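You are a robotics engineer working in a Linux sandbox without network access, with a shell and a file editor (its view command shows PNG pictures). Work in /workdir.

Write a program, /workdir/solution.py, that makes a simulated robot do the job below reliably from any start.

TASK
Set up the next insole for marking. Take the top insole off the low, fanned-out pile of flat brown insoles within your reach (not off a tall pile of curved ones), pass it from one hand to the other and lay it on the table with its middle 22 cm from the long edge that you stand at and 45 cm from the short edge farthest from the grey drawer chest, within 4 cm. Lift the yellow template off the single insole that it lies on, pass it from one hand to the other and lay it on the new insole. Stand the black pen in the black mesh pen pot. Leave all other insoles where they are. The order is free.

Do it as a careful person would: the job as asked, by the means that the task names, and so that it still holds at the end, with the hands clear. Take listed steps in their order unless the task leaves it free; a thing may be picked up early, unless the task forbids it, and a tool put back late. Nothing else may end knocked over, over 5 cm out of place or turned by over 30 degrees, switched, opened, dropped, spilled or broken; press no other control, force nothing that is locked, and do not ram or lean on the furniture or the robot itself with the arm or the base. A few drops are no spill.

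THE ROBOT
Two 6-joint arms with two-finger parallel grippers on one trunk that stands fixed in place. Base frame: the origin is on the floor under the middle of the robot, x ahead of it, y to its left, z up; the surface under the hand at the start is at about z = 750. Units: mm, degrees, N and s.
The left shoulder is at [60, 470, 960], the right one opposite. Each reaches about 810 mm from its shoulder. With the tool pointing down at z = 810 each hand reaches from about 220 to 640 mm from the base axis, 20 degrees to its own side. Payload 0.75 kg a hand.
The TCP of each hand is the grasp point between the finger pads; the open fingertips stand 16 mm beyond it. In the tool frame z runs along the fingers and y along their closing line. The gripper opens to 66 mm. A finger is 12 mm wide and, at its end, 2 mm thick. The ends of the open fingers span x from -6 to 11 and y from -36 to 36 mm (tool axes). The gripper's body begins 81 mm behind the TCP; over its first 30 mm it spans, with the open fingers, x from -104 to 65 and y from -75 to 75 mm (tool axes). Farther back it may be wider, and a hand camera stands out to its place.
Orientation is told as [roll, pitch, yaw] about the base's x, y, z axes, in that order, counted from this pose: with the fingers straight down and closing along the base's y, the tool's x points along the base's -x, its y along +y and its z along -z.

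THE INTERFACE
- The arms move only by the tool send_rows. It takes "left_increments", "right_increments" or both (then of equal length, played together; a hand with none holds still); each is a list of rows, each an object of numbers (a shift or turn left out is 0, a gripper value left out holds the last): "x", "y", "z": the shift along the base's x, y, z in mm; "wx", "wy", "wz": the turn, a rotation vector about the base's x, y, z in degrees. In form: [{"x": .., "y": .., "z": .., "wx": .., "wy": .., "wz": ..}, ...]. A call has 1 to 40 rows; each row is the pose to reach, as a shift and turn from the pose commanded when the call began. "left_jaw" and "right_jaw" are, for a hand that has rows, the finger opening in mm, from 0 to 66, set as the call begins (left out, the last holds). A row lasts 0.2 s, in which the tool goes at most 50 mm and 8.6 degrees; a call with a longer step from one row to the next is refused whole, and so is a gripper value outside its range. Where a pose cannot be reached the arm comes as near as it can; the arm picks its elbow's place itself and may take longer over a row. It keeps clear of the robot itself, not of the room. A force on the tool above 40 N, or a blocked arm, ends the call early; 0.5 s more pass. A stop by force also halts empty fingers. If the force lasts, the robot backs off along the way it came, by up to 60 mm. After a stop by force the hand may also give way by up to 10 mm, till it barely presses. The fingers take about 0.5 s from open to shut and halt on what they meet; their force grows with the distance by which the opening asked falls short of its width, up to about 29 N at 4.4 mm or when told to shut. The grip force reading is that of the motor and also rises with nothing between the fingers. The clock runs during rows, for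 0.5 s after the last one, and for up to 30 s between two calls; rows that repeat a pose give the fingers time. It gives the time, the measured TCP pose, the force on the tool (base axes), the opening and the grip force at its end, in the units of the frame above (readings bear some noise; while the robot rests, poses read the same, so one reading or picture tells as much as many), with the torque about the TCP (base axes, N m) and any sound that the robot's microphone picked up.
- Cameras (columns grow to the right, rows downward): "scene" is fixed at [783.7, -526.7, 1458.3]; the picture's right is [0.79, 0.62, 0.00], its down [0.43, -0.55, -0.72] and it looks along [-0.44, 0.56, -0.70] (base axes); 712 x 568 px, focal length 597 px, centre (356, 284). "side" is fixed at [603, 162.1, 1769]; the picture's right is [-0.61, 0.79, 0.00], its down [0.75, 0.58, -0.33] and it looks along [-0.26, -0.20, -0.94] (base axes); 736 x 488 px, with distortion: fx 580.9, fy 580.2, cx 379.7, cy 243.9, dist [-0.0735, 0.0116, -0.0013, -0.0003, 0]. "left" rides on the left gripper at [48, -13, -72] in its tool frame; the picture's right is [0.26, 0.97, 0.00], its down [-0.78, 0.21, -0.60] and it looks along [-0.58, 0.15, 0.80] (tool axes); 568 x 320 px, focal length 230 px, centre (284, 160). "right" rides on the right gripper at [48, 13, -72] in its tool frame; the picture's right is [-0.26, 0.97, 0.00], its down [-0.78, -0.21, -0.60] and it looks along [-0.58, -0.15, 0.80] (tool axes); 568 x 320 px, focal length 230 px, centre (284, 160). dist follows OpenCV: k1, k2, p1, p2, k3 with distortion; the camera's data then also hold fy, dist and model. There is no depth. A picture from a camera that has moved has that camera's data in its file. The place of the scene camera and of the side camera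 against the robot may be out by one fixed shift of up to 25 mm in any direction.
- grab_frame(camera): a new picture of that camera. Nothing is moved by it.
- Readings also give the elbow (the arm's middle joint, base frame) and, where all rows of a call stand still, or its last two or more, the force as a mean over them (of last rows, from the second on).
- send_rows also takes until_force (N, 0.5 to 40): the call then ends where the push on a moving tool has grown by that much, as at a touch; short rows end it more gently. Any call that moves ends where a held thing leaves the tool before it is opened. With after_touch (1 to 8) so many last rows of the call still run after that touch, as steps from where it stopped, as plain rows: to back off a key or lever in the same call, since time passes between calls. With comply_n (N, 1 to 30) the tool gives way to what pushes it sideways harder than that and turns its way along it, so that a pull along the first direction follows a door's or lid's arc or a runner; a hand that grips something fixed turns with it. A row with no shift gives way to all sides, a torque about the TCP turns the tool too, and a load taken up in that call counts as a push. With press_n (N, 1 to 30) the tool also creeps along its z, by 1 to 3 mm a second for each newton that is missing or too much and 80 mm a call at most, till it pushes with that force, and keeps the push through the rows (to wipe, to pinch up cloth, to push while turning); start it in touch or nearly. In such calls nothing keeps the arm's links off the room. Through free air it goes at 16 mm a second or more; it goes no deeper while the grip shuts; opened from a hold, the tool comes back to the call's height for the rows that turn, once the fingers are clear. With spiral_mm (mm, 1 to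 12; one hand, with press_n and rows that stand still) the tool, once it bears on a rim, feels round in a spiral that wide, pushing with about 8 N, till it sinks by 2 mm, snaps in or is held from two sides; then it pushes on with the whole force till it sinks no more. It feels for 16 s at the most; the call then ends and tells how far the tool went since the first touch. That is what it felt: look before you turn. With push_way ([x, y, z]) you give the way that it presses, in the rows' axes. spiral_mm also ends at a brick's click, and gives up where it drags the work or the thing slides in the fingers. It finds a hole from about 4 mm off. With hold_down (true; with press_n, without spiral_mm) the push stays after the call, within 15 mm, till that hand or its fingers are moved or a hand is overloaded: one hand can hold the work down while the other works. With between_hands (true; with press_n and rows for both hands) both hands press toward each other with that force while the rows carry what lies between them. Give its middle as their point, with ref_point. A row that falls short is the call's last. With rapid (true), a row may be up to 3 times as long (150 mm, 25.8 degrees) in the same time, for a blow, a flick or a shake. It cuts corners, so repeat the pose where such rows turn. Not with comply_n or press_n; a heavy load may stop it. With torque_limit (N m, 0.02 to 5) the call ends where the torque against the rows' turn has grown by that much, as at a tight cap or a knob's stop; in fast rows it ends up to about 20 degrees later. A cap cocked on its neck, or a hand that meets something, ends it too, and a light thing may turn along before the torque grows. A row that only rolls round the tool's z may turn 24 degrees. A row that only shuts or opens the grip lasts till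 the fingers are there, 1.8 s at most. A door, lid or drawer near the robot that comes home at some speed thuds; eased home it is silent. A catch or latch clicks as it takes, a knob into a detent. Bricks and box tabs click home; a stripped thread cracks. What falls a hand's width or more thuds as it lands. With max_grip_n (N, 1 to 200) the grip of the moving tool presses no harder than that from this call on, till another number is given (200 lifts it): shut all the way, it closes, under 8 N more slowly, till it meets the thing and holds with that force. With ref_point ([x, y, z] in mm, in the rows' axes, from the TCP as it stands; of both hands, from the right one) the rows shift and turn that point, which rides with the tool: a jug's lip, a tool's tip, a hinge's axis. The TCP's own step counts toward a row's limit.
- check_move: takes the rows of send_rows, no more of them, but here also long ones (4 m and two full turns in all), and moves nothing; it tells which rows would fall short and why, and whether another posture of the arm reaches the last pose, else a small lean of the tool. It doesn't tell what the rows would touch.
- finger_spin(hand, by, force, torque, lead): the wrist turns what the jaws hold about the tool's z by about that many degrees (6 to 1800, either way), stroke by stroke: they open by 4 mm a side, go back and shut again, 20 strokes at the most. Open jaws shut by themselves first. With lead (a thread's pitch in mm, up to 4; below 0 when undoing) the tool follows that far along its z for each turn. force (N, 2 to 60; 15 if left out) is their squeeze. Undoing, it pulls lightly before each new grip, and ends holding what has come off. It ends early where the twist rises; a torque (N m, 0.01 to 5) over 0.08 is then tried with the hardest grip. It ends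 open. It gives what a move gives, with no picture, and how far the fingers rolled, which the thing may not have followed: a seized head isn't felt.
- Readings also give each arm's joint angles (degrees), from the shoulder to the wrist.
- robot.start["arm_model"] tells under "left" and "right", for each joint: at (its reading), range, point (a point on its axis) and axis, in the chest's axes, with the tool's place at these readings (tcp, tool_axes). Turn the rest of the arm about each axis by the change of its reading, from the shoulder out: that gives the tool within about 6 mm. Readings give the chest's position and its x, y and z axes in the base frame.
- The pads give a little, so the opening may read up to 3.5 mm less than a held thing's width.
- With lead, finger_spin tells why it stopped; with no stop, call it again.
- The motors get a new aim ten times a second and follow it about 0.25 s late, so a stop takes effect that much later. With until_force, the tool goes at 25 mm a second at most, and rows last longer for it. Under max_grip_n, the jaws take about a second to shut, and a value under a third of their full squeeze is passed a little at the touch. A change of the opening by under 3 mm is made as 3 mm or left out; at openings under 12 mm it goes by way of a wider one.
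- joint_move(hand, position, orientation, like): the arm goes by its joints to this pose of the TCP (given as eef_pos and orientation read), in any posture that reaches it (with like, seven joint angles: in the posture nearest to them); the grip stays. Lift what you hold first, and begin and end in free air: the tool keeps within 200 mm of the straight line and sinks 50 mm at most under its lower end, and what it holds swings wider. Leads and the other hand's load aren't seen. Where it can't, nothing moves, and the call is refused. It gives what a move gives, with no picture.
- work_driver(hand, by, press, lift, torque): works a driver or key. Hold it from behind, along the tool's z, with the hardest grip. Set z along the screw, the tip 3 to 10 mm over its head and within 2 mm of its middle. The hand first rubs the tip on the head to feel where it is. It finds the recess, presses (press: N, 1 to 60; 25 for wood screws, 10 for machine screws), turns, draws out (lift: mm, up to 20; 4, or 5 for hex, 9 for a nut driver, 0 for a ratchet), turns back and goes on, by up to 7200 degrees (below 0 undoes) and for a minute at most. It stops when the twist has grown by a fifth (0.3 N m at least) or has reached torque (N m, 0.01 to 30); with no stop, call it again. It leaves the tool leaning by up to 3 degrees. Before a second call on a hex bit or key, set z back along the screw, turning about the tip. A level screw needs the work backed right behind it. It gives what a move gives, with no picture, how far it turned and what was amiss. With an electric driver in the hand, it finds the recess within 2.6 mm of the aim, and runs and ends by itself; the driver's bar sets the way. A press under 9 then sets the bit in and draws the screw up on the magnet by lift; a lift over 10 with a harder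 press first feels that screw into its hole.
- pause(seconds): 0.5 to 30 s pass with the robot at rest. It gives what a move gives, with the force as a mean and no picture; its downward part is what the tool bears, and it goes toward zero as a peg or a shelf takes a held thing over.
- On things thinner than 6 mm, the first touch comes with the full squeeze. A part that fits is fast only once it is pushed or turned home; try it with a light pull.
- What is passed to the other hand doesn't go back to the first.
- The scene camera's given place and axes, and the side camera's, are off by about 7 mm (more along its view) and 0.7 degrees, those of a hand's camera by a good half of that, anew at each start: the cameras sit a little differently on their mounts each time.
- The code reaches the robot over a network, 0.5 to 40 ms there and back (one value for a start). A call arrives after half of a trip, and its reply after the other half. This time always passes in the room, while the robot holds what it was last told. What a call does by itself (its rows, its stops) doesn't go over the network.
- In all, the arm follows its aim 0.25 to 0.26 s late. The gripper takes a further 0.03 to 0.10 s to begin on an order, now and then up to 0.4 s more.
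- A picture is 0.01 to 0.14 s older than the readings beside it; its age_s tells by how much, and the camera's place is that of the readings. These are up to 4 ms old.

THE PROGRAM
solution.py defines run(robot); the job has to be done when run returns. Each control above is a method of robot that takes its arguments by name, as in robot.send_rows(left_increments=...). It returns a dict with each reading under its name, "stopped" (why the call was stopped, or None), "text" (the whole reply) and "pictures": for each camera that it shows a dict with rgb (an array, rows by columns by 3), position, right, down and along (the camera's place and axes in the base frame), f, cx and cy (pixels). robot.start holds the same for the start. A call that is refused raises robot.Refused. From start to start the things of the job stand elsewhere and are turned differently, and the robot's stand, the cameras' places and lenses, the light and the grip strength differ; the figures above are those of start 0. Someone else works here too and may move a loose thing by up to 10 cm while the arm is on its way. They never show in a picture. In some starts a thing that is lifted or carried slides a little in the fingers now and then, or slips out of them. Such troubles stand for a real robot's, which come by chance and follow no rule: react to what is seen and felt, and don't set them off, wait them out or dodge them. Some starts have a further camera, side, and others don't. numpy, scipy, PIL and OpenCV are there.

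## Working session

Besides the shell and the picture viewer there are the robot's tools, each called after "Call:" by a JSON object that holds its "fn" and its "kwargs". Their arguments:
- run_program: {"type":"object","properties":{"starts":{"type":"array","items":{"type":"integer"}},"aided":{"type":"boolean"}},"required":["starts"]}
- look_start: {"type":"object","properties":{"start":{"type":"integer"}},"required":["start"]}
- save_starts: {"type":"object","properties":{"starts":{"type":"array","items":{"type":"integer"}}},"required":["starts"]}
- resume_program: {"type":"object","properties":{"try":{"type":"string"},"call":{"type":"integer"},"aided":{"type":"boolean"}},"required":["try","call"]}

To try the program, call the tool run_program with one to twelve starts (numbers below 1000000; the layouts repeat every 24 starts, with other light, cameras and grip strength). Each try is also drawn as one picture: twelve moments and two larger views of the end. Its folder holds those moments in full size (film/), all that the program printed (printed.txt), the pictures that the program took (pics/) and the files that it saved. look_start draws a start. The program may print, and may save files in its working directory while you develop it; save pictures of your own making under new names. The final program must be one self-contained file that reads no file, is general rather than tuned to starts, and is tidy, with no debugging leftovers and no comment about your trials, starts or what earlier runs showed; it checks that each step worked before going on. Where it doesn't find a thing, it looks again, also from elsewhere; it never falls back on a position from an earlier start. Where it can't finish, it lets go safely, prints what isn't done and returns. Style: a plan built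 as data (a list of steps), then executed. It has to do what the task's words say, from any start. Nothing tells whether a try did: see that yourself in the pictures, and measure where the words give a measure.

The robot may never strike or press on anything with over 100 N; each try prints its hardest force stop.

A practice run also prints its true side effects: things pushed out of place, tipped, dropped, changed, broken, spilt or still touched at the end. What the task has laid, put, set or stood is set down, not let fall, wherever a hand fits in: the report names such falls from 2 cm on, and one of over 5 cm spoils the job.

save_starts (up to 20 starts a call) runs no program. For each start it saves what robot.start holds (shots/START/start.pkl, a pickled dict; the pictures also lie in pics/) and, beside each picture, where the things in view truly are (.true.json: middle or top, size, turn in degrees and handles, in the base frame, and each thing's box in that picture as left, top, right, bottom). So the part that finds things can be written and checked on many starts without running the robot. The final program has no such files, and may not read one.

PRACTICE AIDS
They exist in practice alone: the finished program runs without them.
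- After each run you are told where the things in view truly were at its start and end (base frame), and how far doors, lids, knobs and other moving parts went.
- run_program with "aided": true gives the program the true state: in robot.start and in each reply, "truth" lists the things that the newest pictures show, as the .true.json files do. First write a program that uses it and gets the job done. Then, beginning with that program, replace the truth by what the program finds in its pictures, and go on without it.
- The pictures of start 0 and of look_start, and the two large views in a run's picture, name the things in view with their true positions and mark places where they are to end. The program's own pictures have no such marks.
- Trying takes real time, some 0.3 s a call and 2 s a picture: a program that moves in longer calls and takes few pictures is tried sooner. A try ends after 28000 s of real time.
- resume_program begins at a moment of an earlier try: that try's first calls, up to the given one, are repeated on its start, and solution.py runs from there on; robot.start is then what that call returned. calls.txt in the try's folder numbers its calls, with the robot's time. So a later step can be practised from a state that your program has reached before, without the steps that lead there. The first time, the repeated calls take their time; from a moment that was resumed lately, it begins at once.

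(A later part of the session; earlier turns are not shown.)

View /workdir/runs/019_start37/film.png

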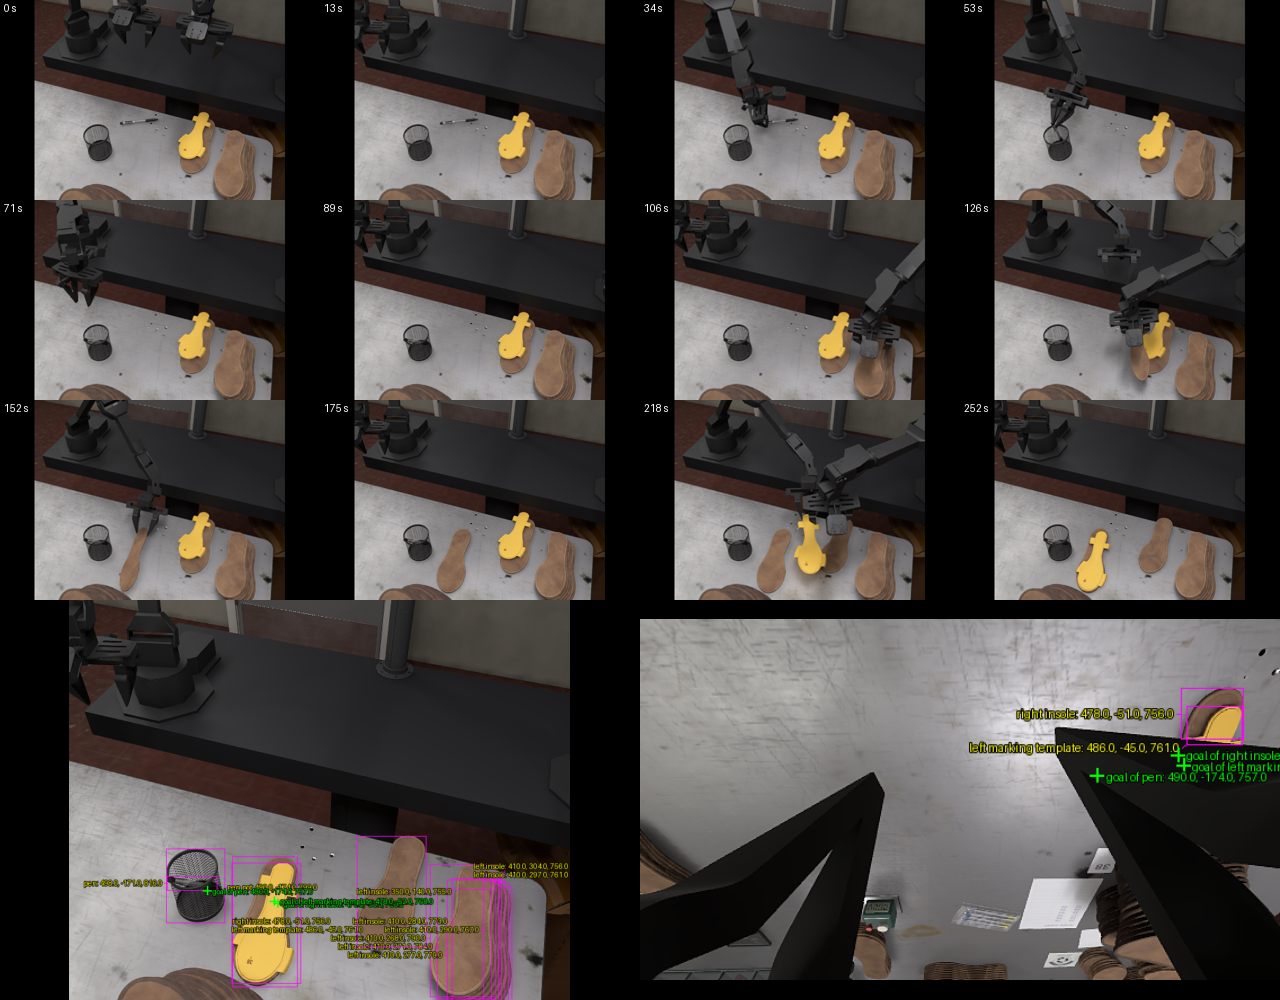

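```bash
cd /workdir/dev; ls; cat build.sh; wc -l p*.py dbg.py; cat p5_job.py
```

```text
ba.py
ba2.py
ba3.py
build.sh
c1.py
calib.py
calib2.py
cams.pkl
cams2.pkl
common.py
conv.py
dbg.py
e1.py
e2.py
e3.py
fingers.py
g1.py
g2.py
g3.py
g4.py
g5.py
h1.py
h2.py
h3.py
h4.py
j1.pkl
j1.py
j2.pkl
j2.py
j3.py
k1.py
k2.py
k3.py
l1.py
lg.sh
m1.py
m2.py
m3.py
m4.py
mix.py
old4.txt
old5.txt
p1_geometry.py
p2_picture.py
p3_shape.py
p3b_models.py
p4_arm.py
p5_job.py
pen1.py
rt.py
shape1.py
shape2.py
shapefit.py
shapes.pkl
shelf.py
show.py
showv.py
sm.py
t1.py
t2.py
t3.py
t4.py
t5.py
v1.py
x0.py
x1.py
x2.py
x3.py
x4.py
x5.py
x6.py
x7.py
xlib.py
z1.py
z2.py
#!/bin/bash
cd /workdir/dev
if [ "$1" = final ]; then cat p[0-9]*.py > ../solution.py; else cat p[0-9]*.py $1 dbg.py > ../solution.py; fi
python3 -m py_compile ../solution.py && rm -rf ../__pycache__
   96 p1_geometry.py
  143 p2_picture.py
  111 p3_shape.py
   54 p3b_models.py
  216 p4_arm.py
  529 p5_job.py
   22 pen1.py
   82 dbg.py
 1253 total


# ---------------------------------------------------------------- the job

TABLE = 750.0
MARKING_PLACE = (220.0, -450.0, 0.0)
POT_RADIUS, POT_HEIGHT, PEN_LENGTH = 41.0, 98.0, 150.0
SHELF_FRONT, SHELF_TOP = 180.0, 833.0
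SAFE_HEIGHT = TABLE + 165
ANY = 999.0


def grip(x, y, z, lean=0.0, roll=0.0):
    """The tool's pose in a thing's frame: fingertips at this point, pointing forward by lean and aside by roll."""
    return shifted(x, y, z) @ turned(x=roll) @ turned(y=-lean) @ DOWN @ shifted(*-TIP)


def box(*spans):
    axes = [np.linspace(low, high, int((high - low) / 30) + 2) for low, high in spans]
    return np.stack(np.meshgrid(*axes), -1).reshape(-1, 3)


GRIPPER_BODY = np.vstack([box((-20, 20), (-45, 45), (-60, -30)), box((-30, 26), (-78, 78), (-100, -68)),
                          box((45, 67), (-24, 24), (-95, -73)), box((-108, -55), (-22, 22), (-140, -92)),
                          box((-40, 40), (-40, 40), (-220, -100))])


def choose(options, room_of, purpose):
    """The first option that leaves room enough, or else the one that comes nearest to it."""
    best, most = None, -22
    for option in options:
        room = room_of(option)
        if room >= 0:
            return option
        if room > most:
            best, most = option, room
    if best is None:
        raise Trouble(f"there is no way to {purpose}")
    return best


@dataclass(eq=False)
class Thing:
    """A thing of the job: how to look for it and to hold it, and what is known of it."""
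    name: str
    outline: Outline
    heights: tuple          # at which it may lie, the likeliest first
    reach: float            # from the shoulder, within which it is looked for
    view: np.ndarray        # the tool's pose, in its frame, for a good look
    enough: float           # the share of its outline that proves it found
    plumb: float = ANY      # how nearly level it lies
    width: float = 0.0      # where the fingers take it
    held: tuple = ()        # the least and the most that the fingers open when they have it
    pinch: tuple = ()       # where it is taken from above, and how high a finger beside it may stand
    heel: tuple = ()        # where it is taken from the other hand
    frame: np.ndarray = None
    origin: np.ndarray = None
    in_hand: np.ndarray = None
    holder: Arm = None
    passed: bool = False
    placed: bool = False

    def fit(self, picture, guess, shift=6.0, turn=1.5):
        squeeze = np.clip(self.holder.opening / self.width, 0.5, 1) if self.holder and self.outline is INSOLE else 1
        return self.outline.scaled((squeeze ** -0.11, squeeze, 1)).fit(picture, guess, shift, turn)

    def best_match(self, picture, lead):
        """The pose near a lead at which the outline fits a picture best, and how well."""
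        matches = [match for height in self.heights
                   for match in self.outline.search(picture, np.r_[lead[:2, 3], height], 140, 2)]
        guesses = [lead] + [frame for frame, _ in sorted(matches, key=lambda match: -match[1])[:3]]
        if self.width:
            guesses += [guess @ turned(z=180) for guess in guesses[:2]]
        return max((self.fit(picture, guess, 15, 4) for guess in guesses), key=lambda match: match[1])


class Job:
    def __init__(self, robot):
        self.robot = robot
        self.left, self.right = Arm(robot, "left"), Arm(robot, "right")
        self.insole = Thing("insole", INSOLE, (790, 770, 810, 752), 640, grip(-95, 0, 150), 0.78, plumb=1.0,
                            width=61.5, held=(28, 46.5), pinch=(-50, -2.5, 6.3), heel=(-98, -1, -3))
        self.template = Thing("template", TEMPLATE, (752, 772), 640, grip(-90, 0, 150), 0.7,
                              width=35, held=(25, 44), pinch=(-22, 2.7, 9), heel=(-89, 1, 1))
        self.pen = Thing("pen", PEN, (750,), 700, grip(-85, 0, 150), 0.72, width=10, held=(4, 14))
        self.pot = Thing("pen pot", POT, (750,), 850, grip(-25, 0, 220), 0.5, plumb=1.2)
        self.corner = Thing("table's corner", CORNER, (750,), 640, grip(-10, -80, 170), 0.6, plumb=1.2)
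        self.goal = None

    # ------------------------------------------------------------ choosing ways

    def pot_gap(self, points):
        if self.pot.frame is None:
            return np.inf
        top = TABLE + (PEN_LENGTH + 30 if self.pen.placed else POT_HEIGHT)
        return np.maximum(length(points[:, :2] - self.pot.frame[:2, 3]) - POT_RADIUS, points[:, 2] - top).min()

    def clearance(self, frame):
        """How far the gripper's body is from the table, the robot's shelf and the pen pot."""
        x, _, z = (points := apply(frame, GRIPPER_BODY)).T
        return min(z.min() - TABLE, np.maximum(x - SHELF_FRONT, z - SHELF_TOP).min(), self.pot_gap(points))

    def room(self, arm, path):
        """The least room, in mm or degrees, that the arm has to spare on a way through these poses."""
        frames = path[:1]
        for start, end in zip(path, path[1:]):
            way = difference(start, end)
            count = int(max(length(way[:3]) / 30, length(way[3:]) / 12)) + 1
            frames += [moved(start, way * k / count) for k in range(1, count + 1)]
        return min(min(arm.ease(frame), self.clearance(frame) - 12) for frame in frames)

    def travel(self, arm, target, jaw=None):
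        """Goes to a pose in free air, by a detour if the straight way is tight."""
        start = arm.pose
        ample = min(self.room(arm, [start]), self.room(arm, [target]), 0) - 6
        detours = ([], [raised(start, 60)], [raised(start, 60), raised(target, 60)], [arm.home])
        for stop in max(detours, key=lambda stops: min(self.room(arm, [start, *stops, target]), ample)):
            arm.move(stop)
        arm.move(target, jaw=jaw)

    def park(self, *arms):
        for arm in arms:
            if not arm.is_at(arm.home, 25):
                self.travel(arm, arm.home)

    # ------------------------------------------------------------ finding things

    def check_camera(self, arm):
        """Shows the hand's camera its fingers against the table, till it is known how the camera sits."""
        for azimuth, radius in ((-45, 480), (-30, 520), (-60, 480), (-15, 450)):
            if arm.mount_share < 0.8:
                self.travel(arm, level(arm.shoulder, azimuth * arm.side) @ shifted(radius) @ DOWN, jaw=66)
                arm.look()
        if arm.mount_share < 0.5:
            raise Trouble(f"the {arm.name} camera does not show the fingers")

    def fixed_picture(self, name):
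        return Picture(self.robot.grab_frame(camera=name)["pictures"][name])

    def leads(self, arm, thing):
        """Places to look for a thing: where it was last seen, where the fixed cameras show it, then all in reach."""
        if thing.frame is not None:
            yield thing.frame
        self.park(arm)
        pictures = [self.fixed_picture(name) for name in ("side", "scene") if name in self.robot.start["pictures"]]
        heights = thing.heights[:1] if thing.origin is None else thing.heights
        found = [match for picture in pictures for height in heights
                 for match in thing.outline.search(picture, np.r_[arm.shoulder[:2], height], thing.reach, 3)]
        seen = []
        for frame, _ in sorted(found, key=lambda match: -match[1]):
            if len(seen) < 5 and all(apart(frame, other) > 50 for other in seen):
                seen.append(frame)
                yield frame
        for radius, azimuth in itertools.product((400, 600), (-55, -30, -5)):
            yield level(np.r_[arm.shoulder[:2], TABLE], azimuth * arm.side) @ shifted(radius)

    def vantage(self, arm, thing, frame):
        """A pose from which the hand's camera shows a thing well."""
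        x, y = frame[:2, 3] - arm.shoulder[:2]
        azimuth = np.degrees(np.arctan2(y, x))
        along = wrapped(2 * (heading(frame) - azimuth)) / 2
        twist = wrapped(heading(arm.pose @ DOWN) - azimuth) if thing is self.pot else along
        views = (level(frame[:3, 3], azimuth) @ turned(y=-lean) @ turned(z=turn) @ thing.view
                 for turn in (twist, 0) for lean in range(0, 51, 10))
        return choose((raised(view, max(0, SAFE_HEIGHT - view[2, 3])) for view in views),
                      lambda view: self.room(arm, [view]), f"look at the {thing.name}")

    def note(self, arm, thing, seen):
        """Takes a sight of a thing for its pose; one that lies level also tells how the hand is tilted."""
        thing.frame = arm.trim(seen, levelled(seen), (ANY, ANY, ANY, thing.plumb, thing.plumb, ANY))

    def find(self, arm, thing):
        """Looks at one lead after another, till a close look shows the thing."""
        if thing.holder:
            return
        for lead in self.leads(arm, thing):
            for _ in range(3):
                try:
                    view = self.vantage(arm, thing, lead)
                except Trouble:
                    break
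                self.travel(arm, view)
                frame, share = thing.best_match(arm.look(), lead)
                if share < 0.65 * thing.enough:
                    break
                if share > thing.enough and apart(frame, lead) < 45:
                    return self.note(arm, thing, frame)
                lead = frame
        raise Trouble(f"the {thing.name} is not to be seen")

    def track(self, arm, thing, shift=6.0, turn=1.5):
        """Takes a new look at a thing that should be where it was last seen; gives the fingertips in its frame."""
        frame, share = thing.fit(arm.look(), thing.frame, shift, turn)
        if share < 0.35:
            raise Trouble(f"the {thing.name} is not where it was")
        thing.frame = frame
        return inverse(frame) @ arm.pose @ shifted(*TIP)

    def approach(self, arm, thing, relative, within, pace=30.0, turn=1.5):
        """Brings the hand to a pose in a thing's frame, by looking and correcting."""
        for _ in range(4):
            arm.move(thing.frame @ relative, pace)
            tips = self.track(arm, thing, 6, turn)
            if arm.is_at(thing.frame @ relative, within):
                break
        return tips

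    def find_goal(self):
        """Measures the marking place off from the table's near corner on the left, along the table's edges."""
        if self.goal is not None:
            return
        arm, corner = self.left, self.corner
        self.find(arm, corner)
        overview = self.fixed_picture("scene")
        for guess, _ in CORNER.search(overview, np.r_[corner.frame[:2, 3], TABLE], 70, 1):
            edges, share = CORNER.refined(overview, guess, guess, (10, 10, 1, 0.2, 0.2, 4), (6, 4, 3, 2, 2))
            if share > 0.45:
                true = level(corner.frame[:3, 3], heading(edges))
                corner.frame = arm.trim(corner.frame, true, (ANY, ANY, ANY, ANY, ANY, 0.5))
        eye = (arm.pose @ arm.mount)[:3, 3]
        ray = corner.frame[:3, 3] - eye
        self.goal = level(eye + ray * (TABLE - eye[2]) / ray[2], heading(corner.frame)) @ shifted(*MARKING_PLACE)

    # ------------------------------------------------------------ holding things

    def shut_on(self, arm, thing):
        arm.set_jaw(0)
        if not thing.held[0] < arm.opening < thing.held[1]:
            raise Trouble(f"the {arm.name} hand has not got the {thing.name} alone")
        thing.holder, thing.in_hand, thing.placed = arm, inverse(arm.pose) @ thing.frame, False
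        if thing.origin is None:
            thing.origin = thing.frame

    def check_hold(self, thing):
        if thing.holder.opening < 0.3 * thing.width:
            raise Trouble(f"the {thing.name} has slipped out")
        thing.frame = thing.holder.pose @ thing.in_hand

    def carry(self, thing, target, pace=30.0):
        thing.holder.move(target @ inverse(thing.in_hand), pace)
        self.check_hold(thing)

    def regard(self, thing, turn):
        """Looks how a held thing sits in the fingers."""
        arm = thing.holder
        picture = arm.look()
        frame, share = thing.fit(picture, arm.pose @ thing.in_hand, 6, turn)
        if share > 0.6:
            thing.frame, thing.in_hand = frame, inverse(arm.pose) @ frame

    def withdraw(self, arm):
        """Draws the open fingers back along their length, then up."""
        arm.move(arm.pose @ shifted(z=-50), 8)
        arm.move(raised(arm.pose, max(60, SAFE_HEIGHT - 40 - arm.pose[2, 3])))

    def let_go(self, thing, depth):
        """Lowers a thing till something bears it, and leaves it there."""
        arm = thing.holder
        sunk = arm.touch_down(depth)
        self.check_hold(thing)
        arm.set_jaw(min(66, thing.width + 35))
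        thing.holder = None
        self.withdraw(arm)

    # ------------------------------------------------------------ the pen

    def stances(self, hold):
        """The tool's poses in which a pen that is held like this stands in the pot."""
        x, y = self.pot.frame[:2, 3] - self.right.shoulder[:2]
        azimuth = np.degrees(np.arctan2(y, x))
        end = 0 if hold[0, 3] < 0 else 180
        for tilt, turn in itertools.product((10, 18, 25), (140, 130, 150, 115, 100, -140, -125, -110)):
            tip = level(self.pot.frame[:3, 3], azimuth + turn) @ shifted(0.45 * tilt, 0, 3)
            yield tip @ turned(y=90 - tilt) @ level((-PEN_LENGTH / 2, 0, -5), end) @ hold

    def room_in_pot(self, stance):
        return self.room(self.right, [raised(stance, 130), stance, stance @ shifted(z=-50)])

    def take_pen(self):
        arm, pen = self.right, self.pen
        if pen.holder:
            return
        pen.frame = levelled(pen.frame)
        holds = [turned(z=end) @ grip(-52, 0, 0, lean) for end in (0, 180) for lean in (15, 25, 5, -5)]
        hold = choose(holds, lambda hold: min(self.room(arm, [raised(pen.frame @ hold, 120), pen.frame @ hold]),
                                              max(map(self.room_in_pot, self.stances(hold)))), "take the pen")
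        self.travel(arm, raised(pen.frame @ hold, 120))
        self.track(arm, pen, 6, 0.5)
        self.approach(arm, pen, raised(hold, 45), 6, turn=0.5)
        arm.move(pen.frame @ raised(hold, 14), 10, jaw=36)
        self.track(arm, pen, (3, 3, 3), 0.5)
        arm.move(pen.frame @ raised(hold, 6), 5)
        arm.touch_down(20)
        self.shut_on(arm, pen)
        self.carry(pen, raised(pen.frame, 25), 8)
        self.carry(pen, raised(pen.frame, 130))

    def poise_pen(self):
        """Sights the pot from just behind it and brings the pen over it; tells whether the pot shows below."""
        arm, pen, pot = self.right, self.pen, self.pot
        stance = choose(self.stances(inverse(pen.in_hand)), self.room_in_pot, "reach into the pot")
        views = [raised(stance, 100) @ shifted(z=-back) @ turned(y=-pitch) for back in (140, 105) for pitch in (25, 15)]
        self.travel(arm, choose(views, lambda view: self.room(arm, [view]), "look at the pen pot"))
        self.check_hold(pen)
        expected, (seen, share) = pot.frame, pot.best_match(arm.look(), pot.frame)
        if share < 0.4 or apart(seen, expected) > 40:
            raise Trouble("the pen pot is not where it was")
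        self.note(arm, pot, seen)
        stance = shifted(*pot.frame[:2, 3] - expected[:2, 3]) @ stance
        arm.move(raised(stance, 135))
        arm.settle(raised(stance, 120), 4, 10)
        self.check_hold(pen)
        seen, share = pot.fit(arm.look(), pot.frame)
        return share > 0.25 and apart(seen, pot.frame) < 15

    def stand_pen(self):
        """The fingers may hide the pot from above; then a second sight of it in the same place has to do."""
        if not self.poise_pen():
            self.poise_pen()
        self.carry(self.pen, raised(self.pen.frame, -106), 10)
        self.let_go(self.pen, 32)
        self.pen.placed = True

    def check_pen(self):
        """Looks into the pot for something much darker than its floor."""
        arm, pot = self.right, self.pot
        self.find(arm, pot)
        picture = arm.look()
        space = np.zeros_like(picture.usable)
        rings = picture.project(apply(pot.frame, circle(36, 3) + circle(36, POT_HEIGHT) + circle(47, 130)))
        cv2.fillConvexPoly(space, cv2.convexHull(rings.round().astype(np.int32)), 1)
        light = cv2.medianBlur(picture.rgb.mean(-1).astype(np.uint8), 7)
        floor = np.median(picture.sample(picture.project(apply(pot.frame, [circle(22, 3)])), light))
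        self.pen.placed = light[(space & picture.usable) > 0].min(initial=255) < 0.47 * floor
        if not self.pen.placed:
            self.pen.frame = None
            raise Trouble("the pen is not in the pot")

    # ------------------------------------------------------------ the insole and the template

    def hand_for(self, piece):
        return self.right if piece.passed else self.left

    def find_piece(self, piece):
        self.find(self.hand_for(piece), piece)

    def line_up(self, arm, piece, y):
        """Brings the fingertips to y in a piece's frame; by the shoulder's swing if it can, which sticks the least."""
        across = piece.frame[:3, 1]
        swing = unit(np.cross((0, 0, 1), arm.wrist(arm.pose)))
        way = swing / (swing @ across) if abs(swing @ across) > 0.5 else across
        for _ in range(4):
            tips = self.track(arm, piece)
            if abs(y - tips[1, 3]) < 0.9:
                break
            arm.move(shifted(*way * (y - tips[1, 3])) @ arm.pose, 5)
        return inverse(piece.frame) @ arm.pose @ shifted(*TIP)

    def take(self, piece):
        """Pinches a piece by its edges. Where the fingers barely span it, one goes down first and leads the other."""
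        if piece.holder:
            return
        arm, (x, y, highest) = self.hand_for(piece), piece.pinch
        aside, roll = (-3, 7.5) if piece.width > 55 else (0, 0)
        self.travel(arm, piece.frame @ grip(x, y + aside, 55, -5, roll), jaw=min(66, piece.width + 16))
        self.track(arm, piece)
        tips = self.approach(arm, piece, grip(x, y + aside, 27, -5, roll), 5)
        for height, across in ((17, y + aside), (10, y)):
            arm.move(raised(arm.pose, height - tips[2, 3]), 5)
            tips = self.line_up(arm, piece, across)
        if roll and piece.frame[2, 3] < TABLE + 15:
            arm.move(piece.frame @ grip(x, y, 5, -5), 5)
            tips = self.track(arm, piece)
        arm.touch_down(apply(tips, [(0, side * arm.opening / 2, 0) for side in (-1, 1)])[:, 2].max() - 3, 3)
        tips = self.track(arm, piece)
        if apply(tips, [(0, side * arm.opening / 2, 0) for side in (-1, 1)])[:, 2].max() > highest:
            raise Trouble(f"a finger stands on the {piece.name}")
        self.shut_on(arm, piece)
        self.carry(piece, raised(piece.frame, 25), 8)

    def hand_over(self, piece):
        if piece.passed:
            return
        giver, taker, hold = self.left, self.right, grip(*piece.heel, 45)
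        height = max(piece.frame[2, 3] - 3, TABLE + 62)
        forward = max(self.goal[0, 3] - 140, SHELF_FRONT + 240)
        spots = [level((forward, self.goal[1, 3] + aside, height), yaw)
                 for aside in range(75, 300, 15) for yaw in (20, 10)]
        self.regard(piece, 4)
        spot = choose(spots, lambda spot: min(self.room(giver, [spot @ inverse(piece.in_hand)]) - 8,
                                              self.room(taker, [spot @ hold @ shifted(z=-80), spot @ hold])),
                      f"pass the {piece.name}")
        self.park(taker)
        self.carry(piece, raised(piece.frame, max(0, height + 8 - piece.frame[2, 3])), 15)
        self.carry(piece, raised(spot, 8))
        giver.settle(spot @ inverse(piece.in_hand), 4)
        self.check_hold(piece)
        self.regard(piece, 4)
        taker.move(shifted(-20, -70, 40) @ piece.frame @ hold @ shifted(z=-90), jaw=66)
        taker.move(raised(piece.frame @ hold @ shifted(z=-80), 10))
        seen, share = piece.fit(taker.look(), piece.frame, 12, 3)
        if share < 0.45:
            raise Trouble(f"the {piece.name} is not in the left hand")
        piece.frame = taker.trim(seen, piece.frame, (10, 8, 6, 2.5, 2.5, 3))
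        self.approach(taker, piece, hold @ shifted(z=-28), 6, turn=0.7)
        self.approach(taker, piece, hold, 5, 8, turn=0.2)
        self.shut_on(taker, piece)
        piece.passed = True
        giver.set_jaw(66)
        giver.move(shifted(5, 0, 25) @ giver.pose, 6)
        giver.move(shifted(10, 60, 80) @ giver.pose)
        self.park(giver)

    def lay(self, piece):
        arm = piece.holder
        self.regard(piece, 2)
        if piece is self.insole:
            spots = [self.goal @ level((x, y, 0), yaw) for x, y in ((4, 2), (4, 15), (-8, 2))
                     for yaw in (5, 12, -5, 20, -15, 30, -30, 45, 60, 75)]
        else:
            spots = [raised(levelled(self.insole.frame), 5)]
        spot = choose(spots, lambda spot: min(self.room(arm, [raised(spot, 4) @ inverse(piece.in_hand)]),
                                              self.pot_gap(apply(spot, piece.outline.points)) - 25),
                      f"lay the {piece.name} down")
        self.carry(piece, raised(piece.frame, max(0, spot[2, 3] + 45 - piece.frame[2, 3])), 15)
        self.carry(piece, raised(spot, 50))
        if piece is self.template:
            seen, share = self.insole.fit(arm.look(), self.insole.frame, 10, 2)
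            if share < 0.45:
                raise Trouble("the insole is not where it was")
            spot = level(np.r_[seen[:2, 3], spot[2, 3]], heading(seen))
        self.carry(piece, raised(spot, 25), 10)
        self.regard(piece, 2)
        self.carry(piece, raised(spot, 12), 6)
        self.let_go(piece, 32)

    def check_insole(self):
        self.find(self.right, self.insole)
        miss = apart(self.insole.frame, self.goal)
        self.insole.placed = miss < 25
        if not self.insole.placed:
            raise Trouble(f"the insole lies {miss:.0f} mm from its place")

    def check_template(self):
        self.find(self.right, self.template)
        self.track(self.right, self.insole)
        miss = apart(self.template.frame, self.insole.frame)
        self.template.placed = miss < 18
        if not self.template.placed:
            raise Trouble(f"the template lies {miss:.0f} mm from the insole's middle")

    # ------------------------------------------------------------ after trouble

    def held_by(self, arm):
        return next((thing for thing in (self.pen, self.insole, self.template) if thing.holder is arm), None)

    def recover(self):
        """Notes what has been lost, lifts what is still held, and takes each empty hand out of the way."""
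        for arm in (self.right, self.left):
            with contextlib.suppress(Trouble, self.robot.Refused):
                arm.ease_off()
                arm.set_jaw(None)
                thing = self.held_by(arm)
                if thing and arm.opening < 0.3 * thing.width:
                    below = levelled(arm.pose @ thing.in_hand)
                    thing.frame, thing.holder, thing = raised(below, TABLE - below[2, 3]), None, None
                if thing is self.pen:
                    lowest = apply(arm.pose @ thing.in_hand, PEN.points)[:, 2].min()
                    arm.move(raised(arm.pose, max(0, TABLE + POT_HEIGHT + 30 - lowest)), 10)
                elif thing is None and not arm.is_at(arm.home, 25):
                    arm.set_jaw(66)
                    if arm.pose[2, 3] < SAFE_HEIGHT - 20:
                        self.withdraw(arm)
                    self.park(arm)

    def put_back(self):
        """Sets down whatever is still held: where it came from, on the marking place, or right below."""
        for arm in (self.right, self.left):
            thing = self.held_by(arm)
            if thing is None:
                continue
            with contextlib.suppress(Trouble, self.robot.Refused):
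                hold, below = inverse(thing.in_hand), levelled(arm.pose @ thing.in_hand)
                spots = [spot for spot in (thing.origin, self.goal, raised(below, TABLE - below[2, 3])) if spot is not None]
                spot = choose(spots, lambda spot: self.room(arm, [raised(spot, 60) @ hold, spot @ hold]) + 12,
                              f"put the {thing.name} down")
                self.travel(arm, raised(spot, 130 if thing is self.pen else 60) @ hold)
                self.carry(thing, raised(spot, 25), 10)
                self.let_go(thing, 45)
        self.recover()


# ---------------------------------------------------------------- the plan

Part = namedtuple("Part", "aim thing needs steps")
ATTEMPTS = 5


def make_plan(job):
    """The parts of the job, each with its steps. A step that is already done is passed over when a part is repeated."""
    left, right, pen, pot, insole, template = job.left, job.right, job.pen, job.pot, job.insole, job.template
    return [
        Part("stand the pen in the pot", pen, None, [
            (job.park, left), (job.check_camera, right), (job.find, right, pot), (job.find, right, pen),
            (job.take_pen,), (job.stand_pen,), (job.check_pen,), (job.park, right)]),
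        Part("lay the insole on the marking place", insole, None, [
            (job.check_camera, left), (job.find_goal,), (job.find_piece, insole), (job.take, insole),
            (job.hand_over, insole), (job.lay, insole), (job.check_insole,), (job.park, right)]),
        Part("lay the template on the insole", template, insole, [
            (job.find_piece, template), (job.take, template), (job.hand_over, template),
            (job.lay, template), (job.check_template,), (job.park, right)])]


def run(robot):
    job = Job(robot)
    plan = make_plan(job)
    for part in plan:
        for _ in range(ATTEMPTS):
            if part.thing.placed or part.needs and not part.needs.placed:
                break
            try:
                for action, *arguments in part.steps:
                    action(*arguments)
            except (Trouble, robot.Refused) as trouble:
                print(f"Trying to {part.aim}: {trouble}")
                job.recover()
        job.put_back()
    undone = [part.aim for part in plan if not part.thing.placed]
    print("Not done: " + "; ".join(undone) if undone else "All done.")
```

```bash
cd /workdir/dev; cat p4_arm.py; cat dbg.py
```

```text
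# ---------------------------------------------------------------- the arms

DOWN = turned(y=180)
UPPER_ARM, FOREARM, HAND, ELBOW_SET = 305.9, 300.0, 199.7, 11.25
JOINT_LIMITS = np.array([(-175, -104, 2, -170, -105, -170), (175, 70, 178, 170, 124, 170)])
FRICTION = np.array([0.13, 1.2, 0.33, 0.08, 0.11, 0.05])
JOINT_ERRORS = np.array([1.5, 2.0, 3.5, 3.5, 5.0, 3.5])
TIP = np.array([4.5, 0.0, 16.0])


class Linkage:
    """The kinematics of one arm."""

    def __init__(self, name):
        self.side = 1 if name == "left" else -1
        self.shoulder = np.array([60.0, 470.0 * self.side, 960.0])
        self.home = level(self.shoulder, -15 * self.side) @ shifted(270, 0, 40) @ DOWN

    def forward(self, angles):
        swing, lift, elbow, roll, bend, twist = angles
        return (pose(self.shoulder, (0, 0, -self.side * swing)) @ turned(y=lift + ELBOW_SET) @ shifted(z=UPPER_ARM)
                @ turned(y=elbow - ELBOW_SET) @ pose((0, 0, FOREARM), (0, 0, -self.side * roll)) @ turned(y=bend)
                @ pose((0, 0, HAND), (0, 0, -self.side * twist)))

    def slopes(self, angles, carried=np.eye(4)):
        """The shift and turn that one degree of each joint gives to a frame that the tool carries."""
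        start = self.forward(angles) @ carried
        return np.array([difference(start, self.forward(angles + step) @ carried) for step in 0.01 * np.eye(6)]).T / 0.01

    def wrist(self, frame):
        return apply(frame, (0, 0, -HAND)) - self.shoulder

    def angles(self, frame):
        """The joint angles for a pose of the tool, with the elbow up and the wrist bent forward."""
        wrist = self.wrist(frame)
        span = np.clip(length(wrist), 50, UPPER_ARM + FOREARM - 0.01)
        azimuth, slope = np.degrees(np.arctan2([wrist[1], length(wrist[:2])], [wrist[0], wrist[2]]))
        upper, lower = (np.degrees(np.arccos((a * a + span * span - b * b) / (2 * a * span)))
                        for a, b in ((UPPER_ARM, FOREARM), (FOREARM, UPPER_ARM)))
        rest = inverse(turned(z=azimuth) @ turned(y=slope + lower)) @ frame
        roll, twist = np.degrees(np.arctan2([-self.side * rest[1, 2], -self.side * rest[2, 1]], [rest[0, 2], -rest[2, 0]]))
        return np.array([-self.side * azimuth, slope - upper - ELBOW_SET, upper + lower + ELBOW_SET,
                         roll, np.degrees(np.arccos(np.clip(rest[2, 2], -1, 1))), twist])

    def room(self, frame):
        """By how many mm or degrees this pose stays clear of the arm's limits; below 0 it is out of reach."""
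        angles = self.angles(frame)
        return min(598 - length(self.wrist(frame)), (angles - JOINT_LIMITS[0]).min(), (JOINT_LIMITS[1] - angles).min())

    def ease(self, frame):
        """The same for the range in which the arm moves well: not stretched, and with its wrist bent."""
        angles = self.angles(frame)
        return min(self.room(frame) - 8, 568 - length(self.wrist(frame)), 2 * (angles[4] - 20))


class Trouble(Exception):
    """A step did not come out as it should."""


def finger_lines(opening):
    """For each finger, the corners of its outline as the hand's camera sees it, in the tool frame."""
    corners = np.array([(14.15, 12.3, -8.5), (9.5, 0.3, 16.45), (-0.4, 0.0, 15.5), (-9.5, 2.5, -9.5)])
    return [(corners + (0, opening / 2, 0)) * (1, side, 1) for side in (1, -1)]


class Arm(Linkage):
    """One arm with its gripper and its camera."""

    def __init__(self, robot, name):
        super().__init__(name)
        self.robot, self.name = robot, name
        self.read(robot.start)
        self.forget_command()
        # The joints' readings are out by a skew, which mostly turns the tool and hardly shifts it where it works.
        lever = self.slopes(self.angles(self.home @ shifted(-200, 0, 150)))[:3]
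        self.skew, self.doubt = np.zeros(6), np.linalg.inv(np.diag(JOINT_ERRORS ** -2) + lever.T @ lever / 4)
        self.told_mount = inverse(self.told) @ camera_pose(robot.start["pictures"][name])
        self.mount, self.mount_share = self.told_mount, 0.0
        self.calibrate(Picture(robot.start["pictures"][name]))

    @property
    def pose(self):
        """Where the tool is: as the motors tell it, corrected by the skew."""
        return self.forward(self.angles(self.told) + self.skew)

    def trim(self, seen, true, spread):
        """Learns the skew from a thing seen whose pose is known to within a spread; gives the corrected sight."""
        carried, error = inverse(self.pose) @ seen, difference(seen, true)
        slopes = self.slopes(self.angles(self.told) + self.skew, carried)
        self.doubt += np.diag((0.12 * JOINT_ERRORS) ** 2) * (0.2, 0.1, 0.1, 0.3, 0.3, 1)
        weights = np.linalg.inv(slopes @ self.doubt @ slopes.T + np.diag(np.square(spread)))
        if error @ weights @ error < 25:
            gain = self.doubt @ slopes.T @ weights
            self.skew, self.doubt = self.skew + gain @ error, self.doubt - gain @ slopes @ self.doubt
        return self.pose @ carried

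    def read(self, reply):
        roll, pitch, yaw = reply[f"{self.name}_orientation"]
        self.told = level(reply[f"{self.name}_eef_pos"], yaw) @ turned(y=pitch) @ turned(x=roll) @ DOWN
        self.opening = reply[f"{self.name}_opening"]

    def forget_command(self):
        self.command, self.lead, self.pressing = self.angles(self.told), np.zeros(6), False

    def send(self, steps, jaw=None):
        options = {} if jaw is None else {f"{self.name}_jaw": float(jaw)}
        options[f"{self.name}_increments"] = [dict(zip(("x", "y", "z", "wx", "wy", "wz"), map(float, step)))
                                              for step in steps]
        reply = self.robot.send_rows(**options)
        self.read(reply)
        if reply["stopped"]:
            self.forget_command()
            raise Trouble(f"the {self.name} arm was stopped: {reply['stopped']}")

    def play(self, commands, jaw=None):
        """Sends the way from the first of these sets of joint angles through the others, and rests at its end."""
        path = [self.forward(commands[0])]
        for command in commands[1:]:
            start, way = path[-1], difference(path[-1], self.forward(command))
            count = int(max(length(way[:3]) / 48, length(way[3:]) / 8)) + 1
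            path += [moved(start, way * k / count) for k in range(1, count + 1)]
        path += path[-1:] * 2
        for first in range(0, len(path) - 1, 40):
            self.send([difference(path[first], frame) for frame in path[first + 1:first + 41]], jaw)
        self.command = commands[-1]

    def move(self, target, pace=30.0, jaw=None):
        """Goes straight to a pose, pace mm a row. Each joint is led by as much as its friction holds it back."""
        start, angles = self.pose, self.angles(self.told)
        if self.room(target) < min(self.room(start), 0) - 6:
            raise Trouble(f"the {self.name} hand cannot reach that far")
        lag = np.clip(self.command - angles, -FRICTION, FRICTION)
        lead = np.clip(self.lead, lag - 0.8, lag + 0.8)
        commands, way = [self.command if self.pressing else angles + lead], difference(start, target)
        count = int(np.ceil(max(length(way[:3]) / pace, length(way[3:]) / min(5.0, pace / 4), 1)))
        for row in range(1, count + 1):
            wanted = self.angles(moved(start, way * row / count)) - self.skew
            turning = np.abs(wanted - angles) > 0.04
            lead = np.where(turning, FRICTION * np.sign(wanted - angles), lead)
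            if row == 1:
                commands.append(angles + lead)
            angles = np.where(turning, wanted, angles)
            commands.append(angles + lead)
        self.play(commands, jaw)
        self.lead, self.pressing = lead, False

    def is_at(self, target, within):
        error = difference(self.pose, target)
        return length(error[:3]) < within and length(error[3:]) < 0.5 + 0.4 * within

    def settle(self, target, within, pace=30.0):
        """Goes to a pose and corrects until the readings agree with it."""
        for _ in range(3):
            if not self.is_at(target, within):
                self.move(target, pace)

    def touch_down(self, depth, step=4.0):
        """Sinks in steps till the tool is held up or has sunk by depth, and eases off; gives how far it sank."""
        heights = [self.told[2, 3]]
        self.move(raised(self.pose, -min(step, depth)), 5)
        heights.append(self.told[2, 3])
        while (rest := depth - heights[0] + heights[-1]) > 0.7 and (len(heights) < 3
                                                                    or heights[-3] - heights[-1] > 0.7 * step):
            self.pressing = True
            self.play([self.command, self.angles(raised(self.forward(self.command), -min(step, rest + 0.5)))])
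            heights.append(self.told[2, 3])
        self.ease_off()
        return heights[0] - heights[-1]

    def ease_off(self):
        """Takes the weight off what the tool has touched, without lifting the tool."""
        if self.pressing:
            angles = self.angles(self.told)
            self.lead = 0.4 * FRICTION * np.sign(self.angles(raised(self.told, 5)) - angles)
            self.play([self.command, angles + self.lead])
            self.pressing = False

    def set_jaw(self, opening):
        self.send([np.zeros(6)] * 8, opening)

    def look(self):
        """A picture from the hand's camera, with its true place on the hand and without the fingers."""
        picture = Picture(self.robot.grab_frame(camera=self.name)["pictures"][self.name])
        self.told = picture.pose @ inverse(self.told_mount)
        if self.mount_share < 0.95 and self.opening > 60:
            self.calibrate(picture)
        picture.pose = self.pose @ self.mount
        for back, heel, toe, front in finger_lines(self.opening):
            corners = [heel + 2.9 * (back - heel), heel, toe, toe + 3.4 * (front - toe)]
            hull = cv2.convexHull(picture.project(apply(self.pose, corners)).round().astype(np.int32))
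            cv2.fillConvexPoly(picture.usable, hull, 0)
            cv2.polylines(picture.usable, [hull], True, 0, 5)
        return picture

    def calibrate(self, picture):
        """Finds how the camera sits on the hand from where the dark fingers show against a lighter ground."""
        points, tangents = [], []
        for side, corners in zip((-1, 1), finger_lines(self.opening)):
            for start, end in zip(corners, corners[1:]):
                points += [start + (end - start) * share for share in np.linspace(0.1, 0.9, 10)]
                tangents += [side * unit(end - start)] * 10
        points = np.array(points)
        for x, y in ((0, 0), (6, 6), (6, -6), (-6, 6), (-6, -6)):
            frame = self.told @ shifted(x, y)
            for reach in (20, 14, 8, 4, 3, 2, 2):
                pixels = picture.project(apply(frame, points))
                along = unit(picture.project(apply(frame, points + tangents)) - pixels)
                normals = np.c_[along[:, 1], -along[:, 0]]
                gaps, clarity = find_edges(picture, pixels, normals, reach, black)
                frame = adjusted(picture, frame, self.told, (4, 4, 4, 0.25, 0.25, 0.25), points, normals, gaps,
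                                 clarity * trust(gaps, 2 * reach))
            share = np.mean((clarity > 0.3) & (np.abs(gaps) < 1))
            if share > self.mount_share:
                self.mount, self.mount_share = inverse(frame) @ picture.pose, share


# ---- development only
import pickle, time, sys
np.set_printoptions(precision=1, suppress=True, linewidth=220)
_LOG = open("log.txt", "w"); _FITS = []; _PICS = {}; _ST = {"n": 0, "t": 0, "truth": {}, "pic": 0}
def log(*a):
    print(f"[{_ST['n']} t={_ST['t']:.0f}]", *a, file=_LOG, flush=True)
def p6(T): return np.r_[T[:3, 3], turn_of(T)]
def t6(T): return np.r_[T[:3, 3], turn_of(T @ DOWN)]
class Spy:
    def __init__(s, r):
        s.r, s.start, s.Refused = r, r.start, r.Refused; s.see(r.start)
    def see(s, o):
        _ST["t"] = o.get("t", _ST["t"])
        for t in o.get("truth", []) or []: _ST["truth"][t["name"]] = t
    def __getattr__(s, k):
        def f(**a):
            o = getattr(s.r, k)(**a); _ST["n"] += 1; s.see(o); _ST["last"] = o
            for key in o:
                if "reach" in key or "sound" in key or "slip" in key or (key == "stopped" and o[key]): log("!!", key, o[key])
            if o.get("stopped"): log("TEXT", o["text"][:300].replace("\n", " | "))
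            if k == "grab_frame":
                _ST["pic"] += 1
                for c, p in o["pictures"].items(): p["num"] = _ST["n"]; p["cam"] = c; _PICS[_ST["n"]] = p
                if o.get("truth") and _ST.get("watch"):
                    now = " ".join("%s(%d,%d,%d y%d t%d)" % (t["name"].split()[-1][:3], *t["centre"], t.get("yaw", 0), t.get("tilt", 0)) for t in o["truth"] if t["name"] in _ST["watch"] and t["centre"][2] >= _ST.get("zmin", 0))
                    if now != _ST.get("was"): log("  truth", now)
                    _ST["was"] = now
            return o
        return f
_move = Arm.move; _MOVES = []
def _m(self, target, *a, **k):
    d = length(difference(self.pose, target)[:3])
    try: _move(self, target, *a, **k)
    finally:
        log(self.name[0], f"move {d:.0f} ->", t6(target), "err", difference(target, self.pose), "F", _ST["last"].get(self.name + "_force"), "op", self.opening)
Arm.move = _m
_jaw = Arm.set_jaw
def _j(self, o, *a, **k):
    p = self.pose; r = _jaw(self, o, *a, **k); log(self.name[0], "jaw", o, "->", self.opening, _ST["last"].get(self.name + "_grasp_force"), "moved", difference(p, self.pose)); return r
Arm.set_jaw = _j
_pinit = Picture.__init__
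def _pi(self, data): _pinit(self, data); self.num = data.get("num", 0); self.raw = data
Picture.__init__ = _pi
_fit = Outline.fit
def _f(self, picture, guess, *a, **k):
    T, q = _fit(self, picture, guess, *a, **k); name = {brown: "ins", yellow: "tpl", tabletop: "corner"}.get(self.colour) or ("pot" if self.grain == 2 else "pen")
    log("  fit", name, "pic", picture.num, p6(T), "d", difference(guess, T), f"q={q:.2f}")
    _FITS.append((name, picture.num, picture.raw, picture.pose.copy(), picture.usable, guess, T, q, self.points)); return T, q
Outline.fit = _f
def _wrap(name):
    f = getattr(Job, name)
    def g(self, *a, **k):
        _ST["job"] = self
        if name not in ("track",): log("==", name, *[getattr(x, "name", "") for x in a])
        r = f(self, *a, **k)
        if name == "track": log("  rel", t6(r))
        if name == "find" and a[1].frame is not None: log("  found", a[1].name, p6(a[1].frame), "cal %.2f" % a[0].mount_share)
        if name == "find_goal": log("  goal", p6(self.goal))
        return r
    setattr(Job, name, g)
for _n in "find track find_goal take_pen stand_pen check_pen take hand_over lay let_go check_insole check_template recover".split(): _wrap(_n)
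_tr = Arm.trim
def _t2(self, seen, true, spread):
    r = _tr(self, seen, true, spread)
    if min(spread) < 100: log("  trim", difference(seen, true), "left", difference(r, true), "skew", self.skew)
    return r
Arm.trim = _t2
_td = Arm.touch_down
def _t(self, *a, **k):
    r = _td(self, *a, **k); log("touch_down", r, t6(self.pose)); return r
Arm.touch_down = _t
_ti = Trouble.__init__
def _tt(self, *a): _ti(self, *a); log("TROUBLE", *a)
Trouble.__init__ = _tt
_ST["watch"] = ("right insole", "pen", "pen pot", "left marking template")
_run = run
def run(robot):
    try: _run(Spy(robot))
    except Trouble as e: print("TROUBLE", e)
    finally: pickle.dump((_FITS, _MOVES, _PICS), open("fits.pkl", "wb")); print("calls", _ST["n"], "pics", _ST["pic"], "t", _ST["t"])
```

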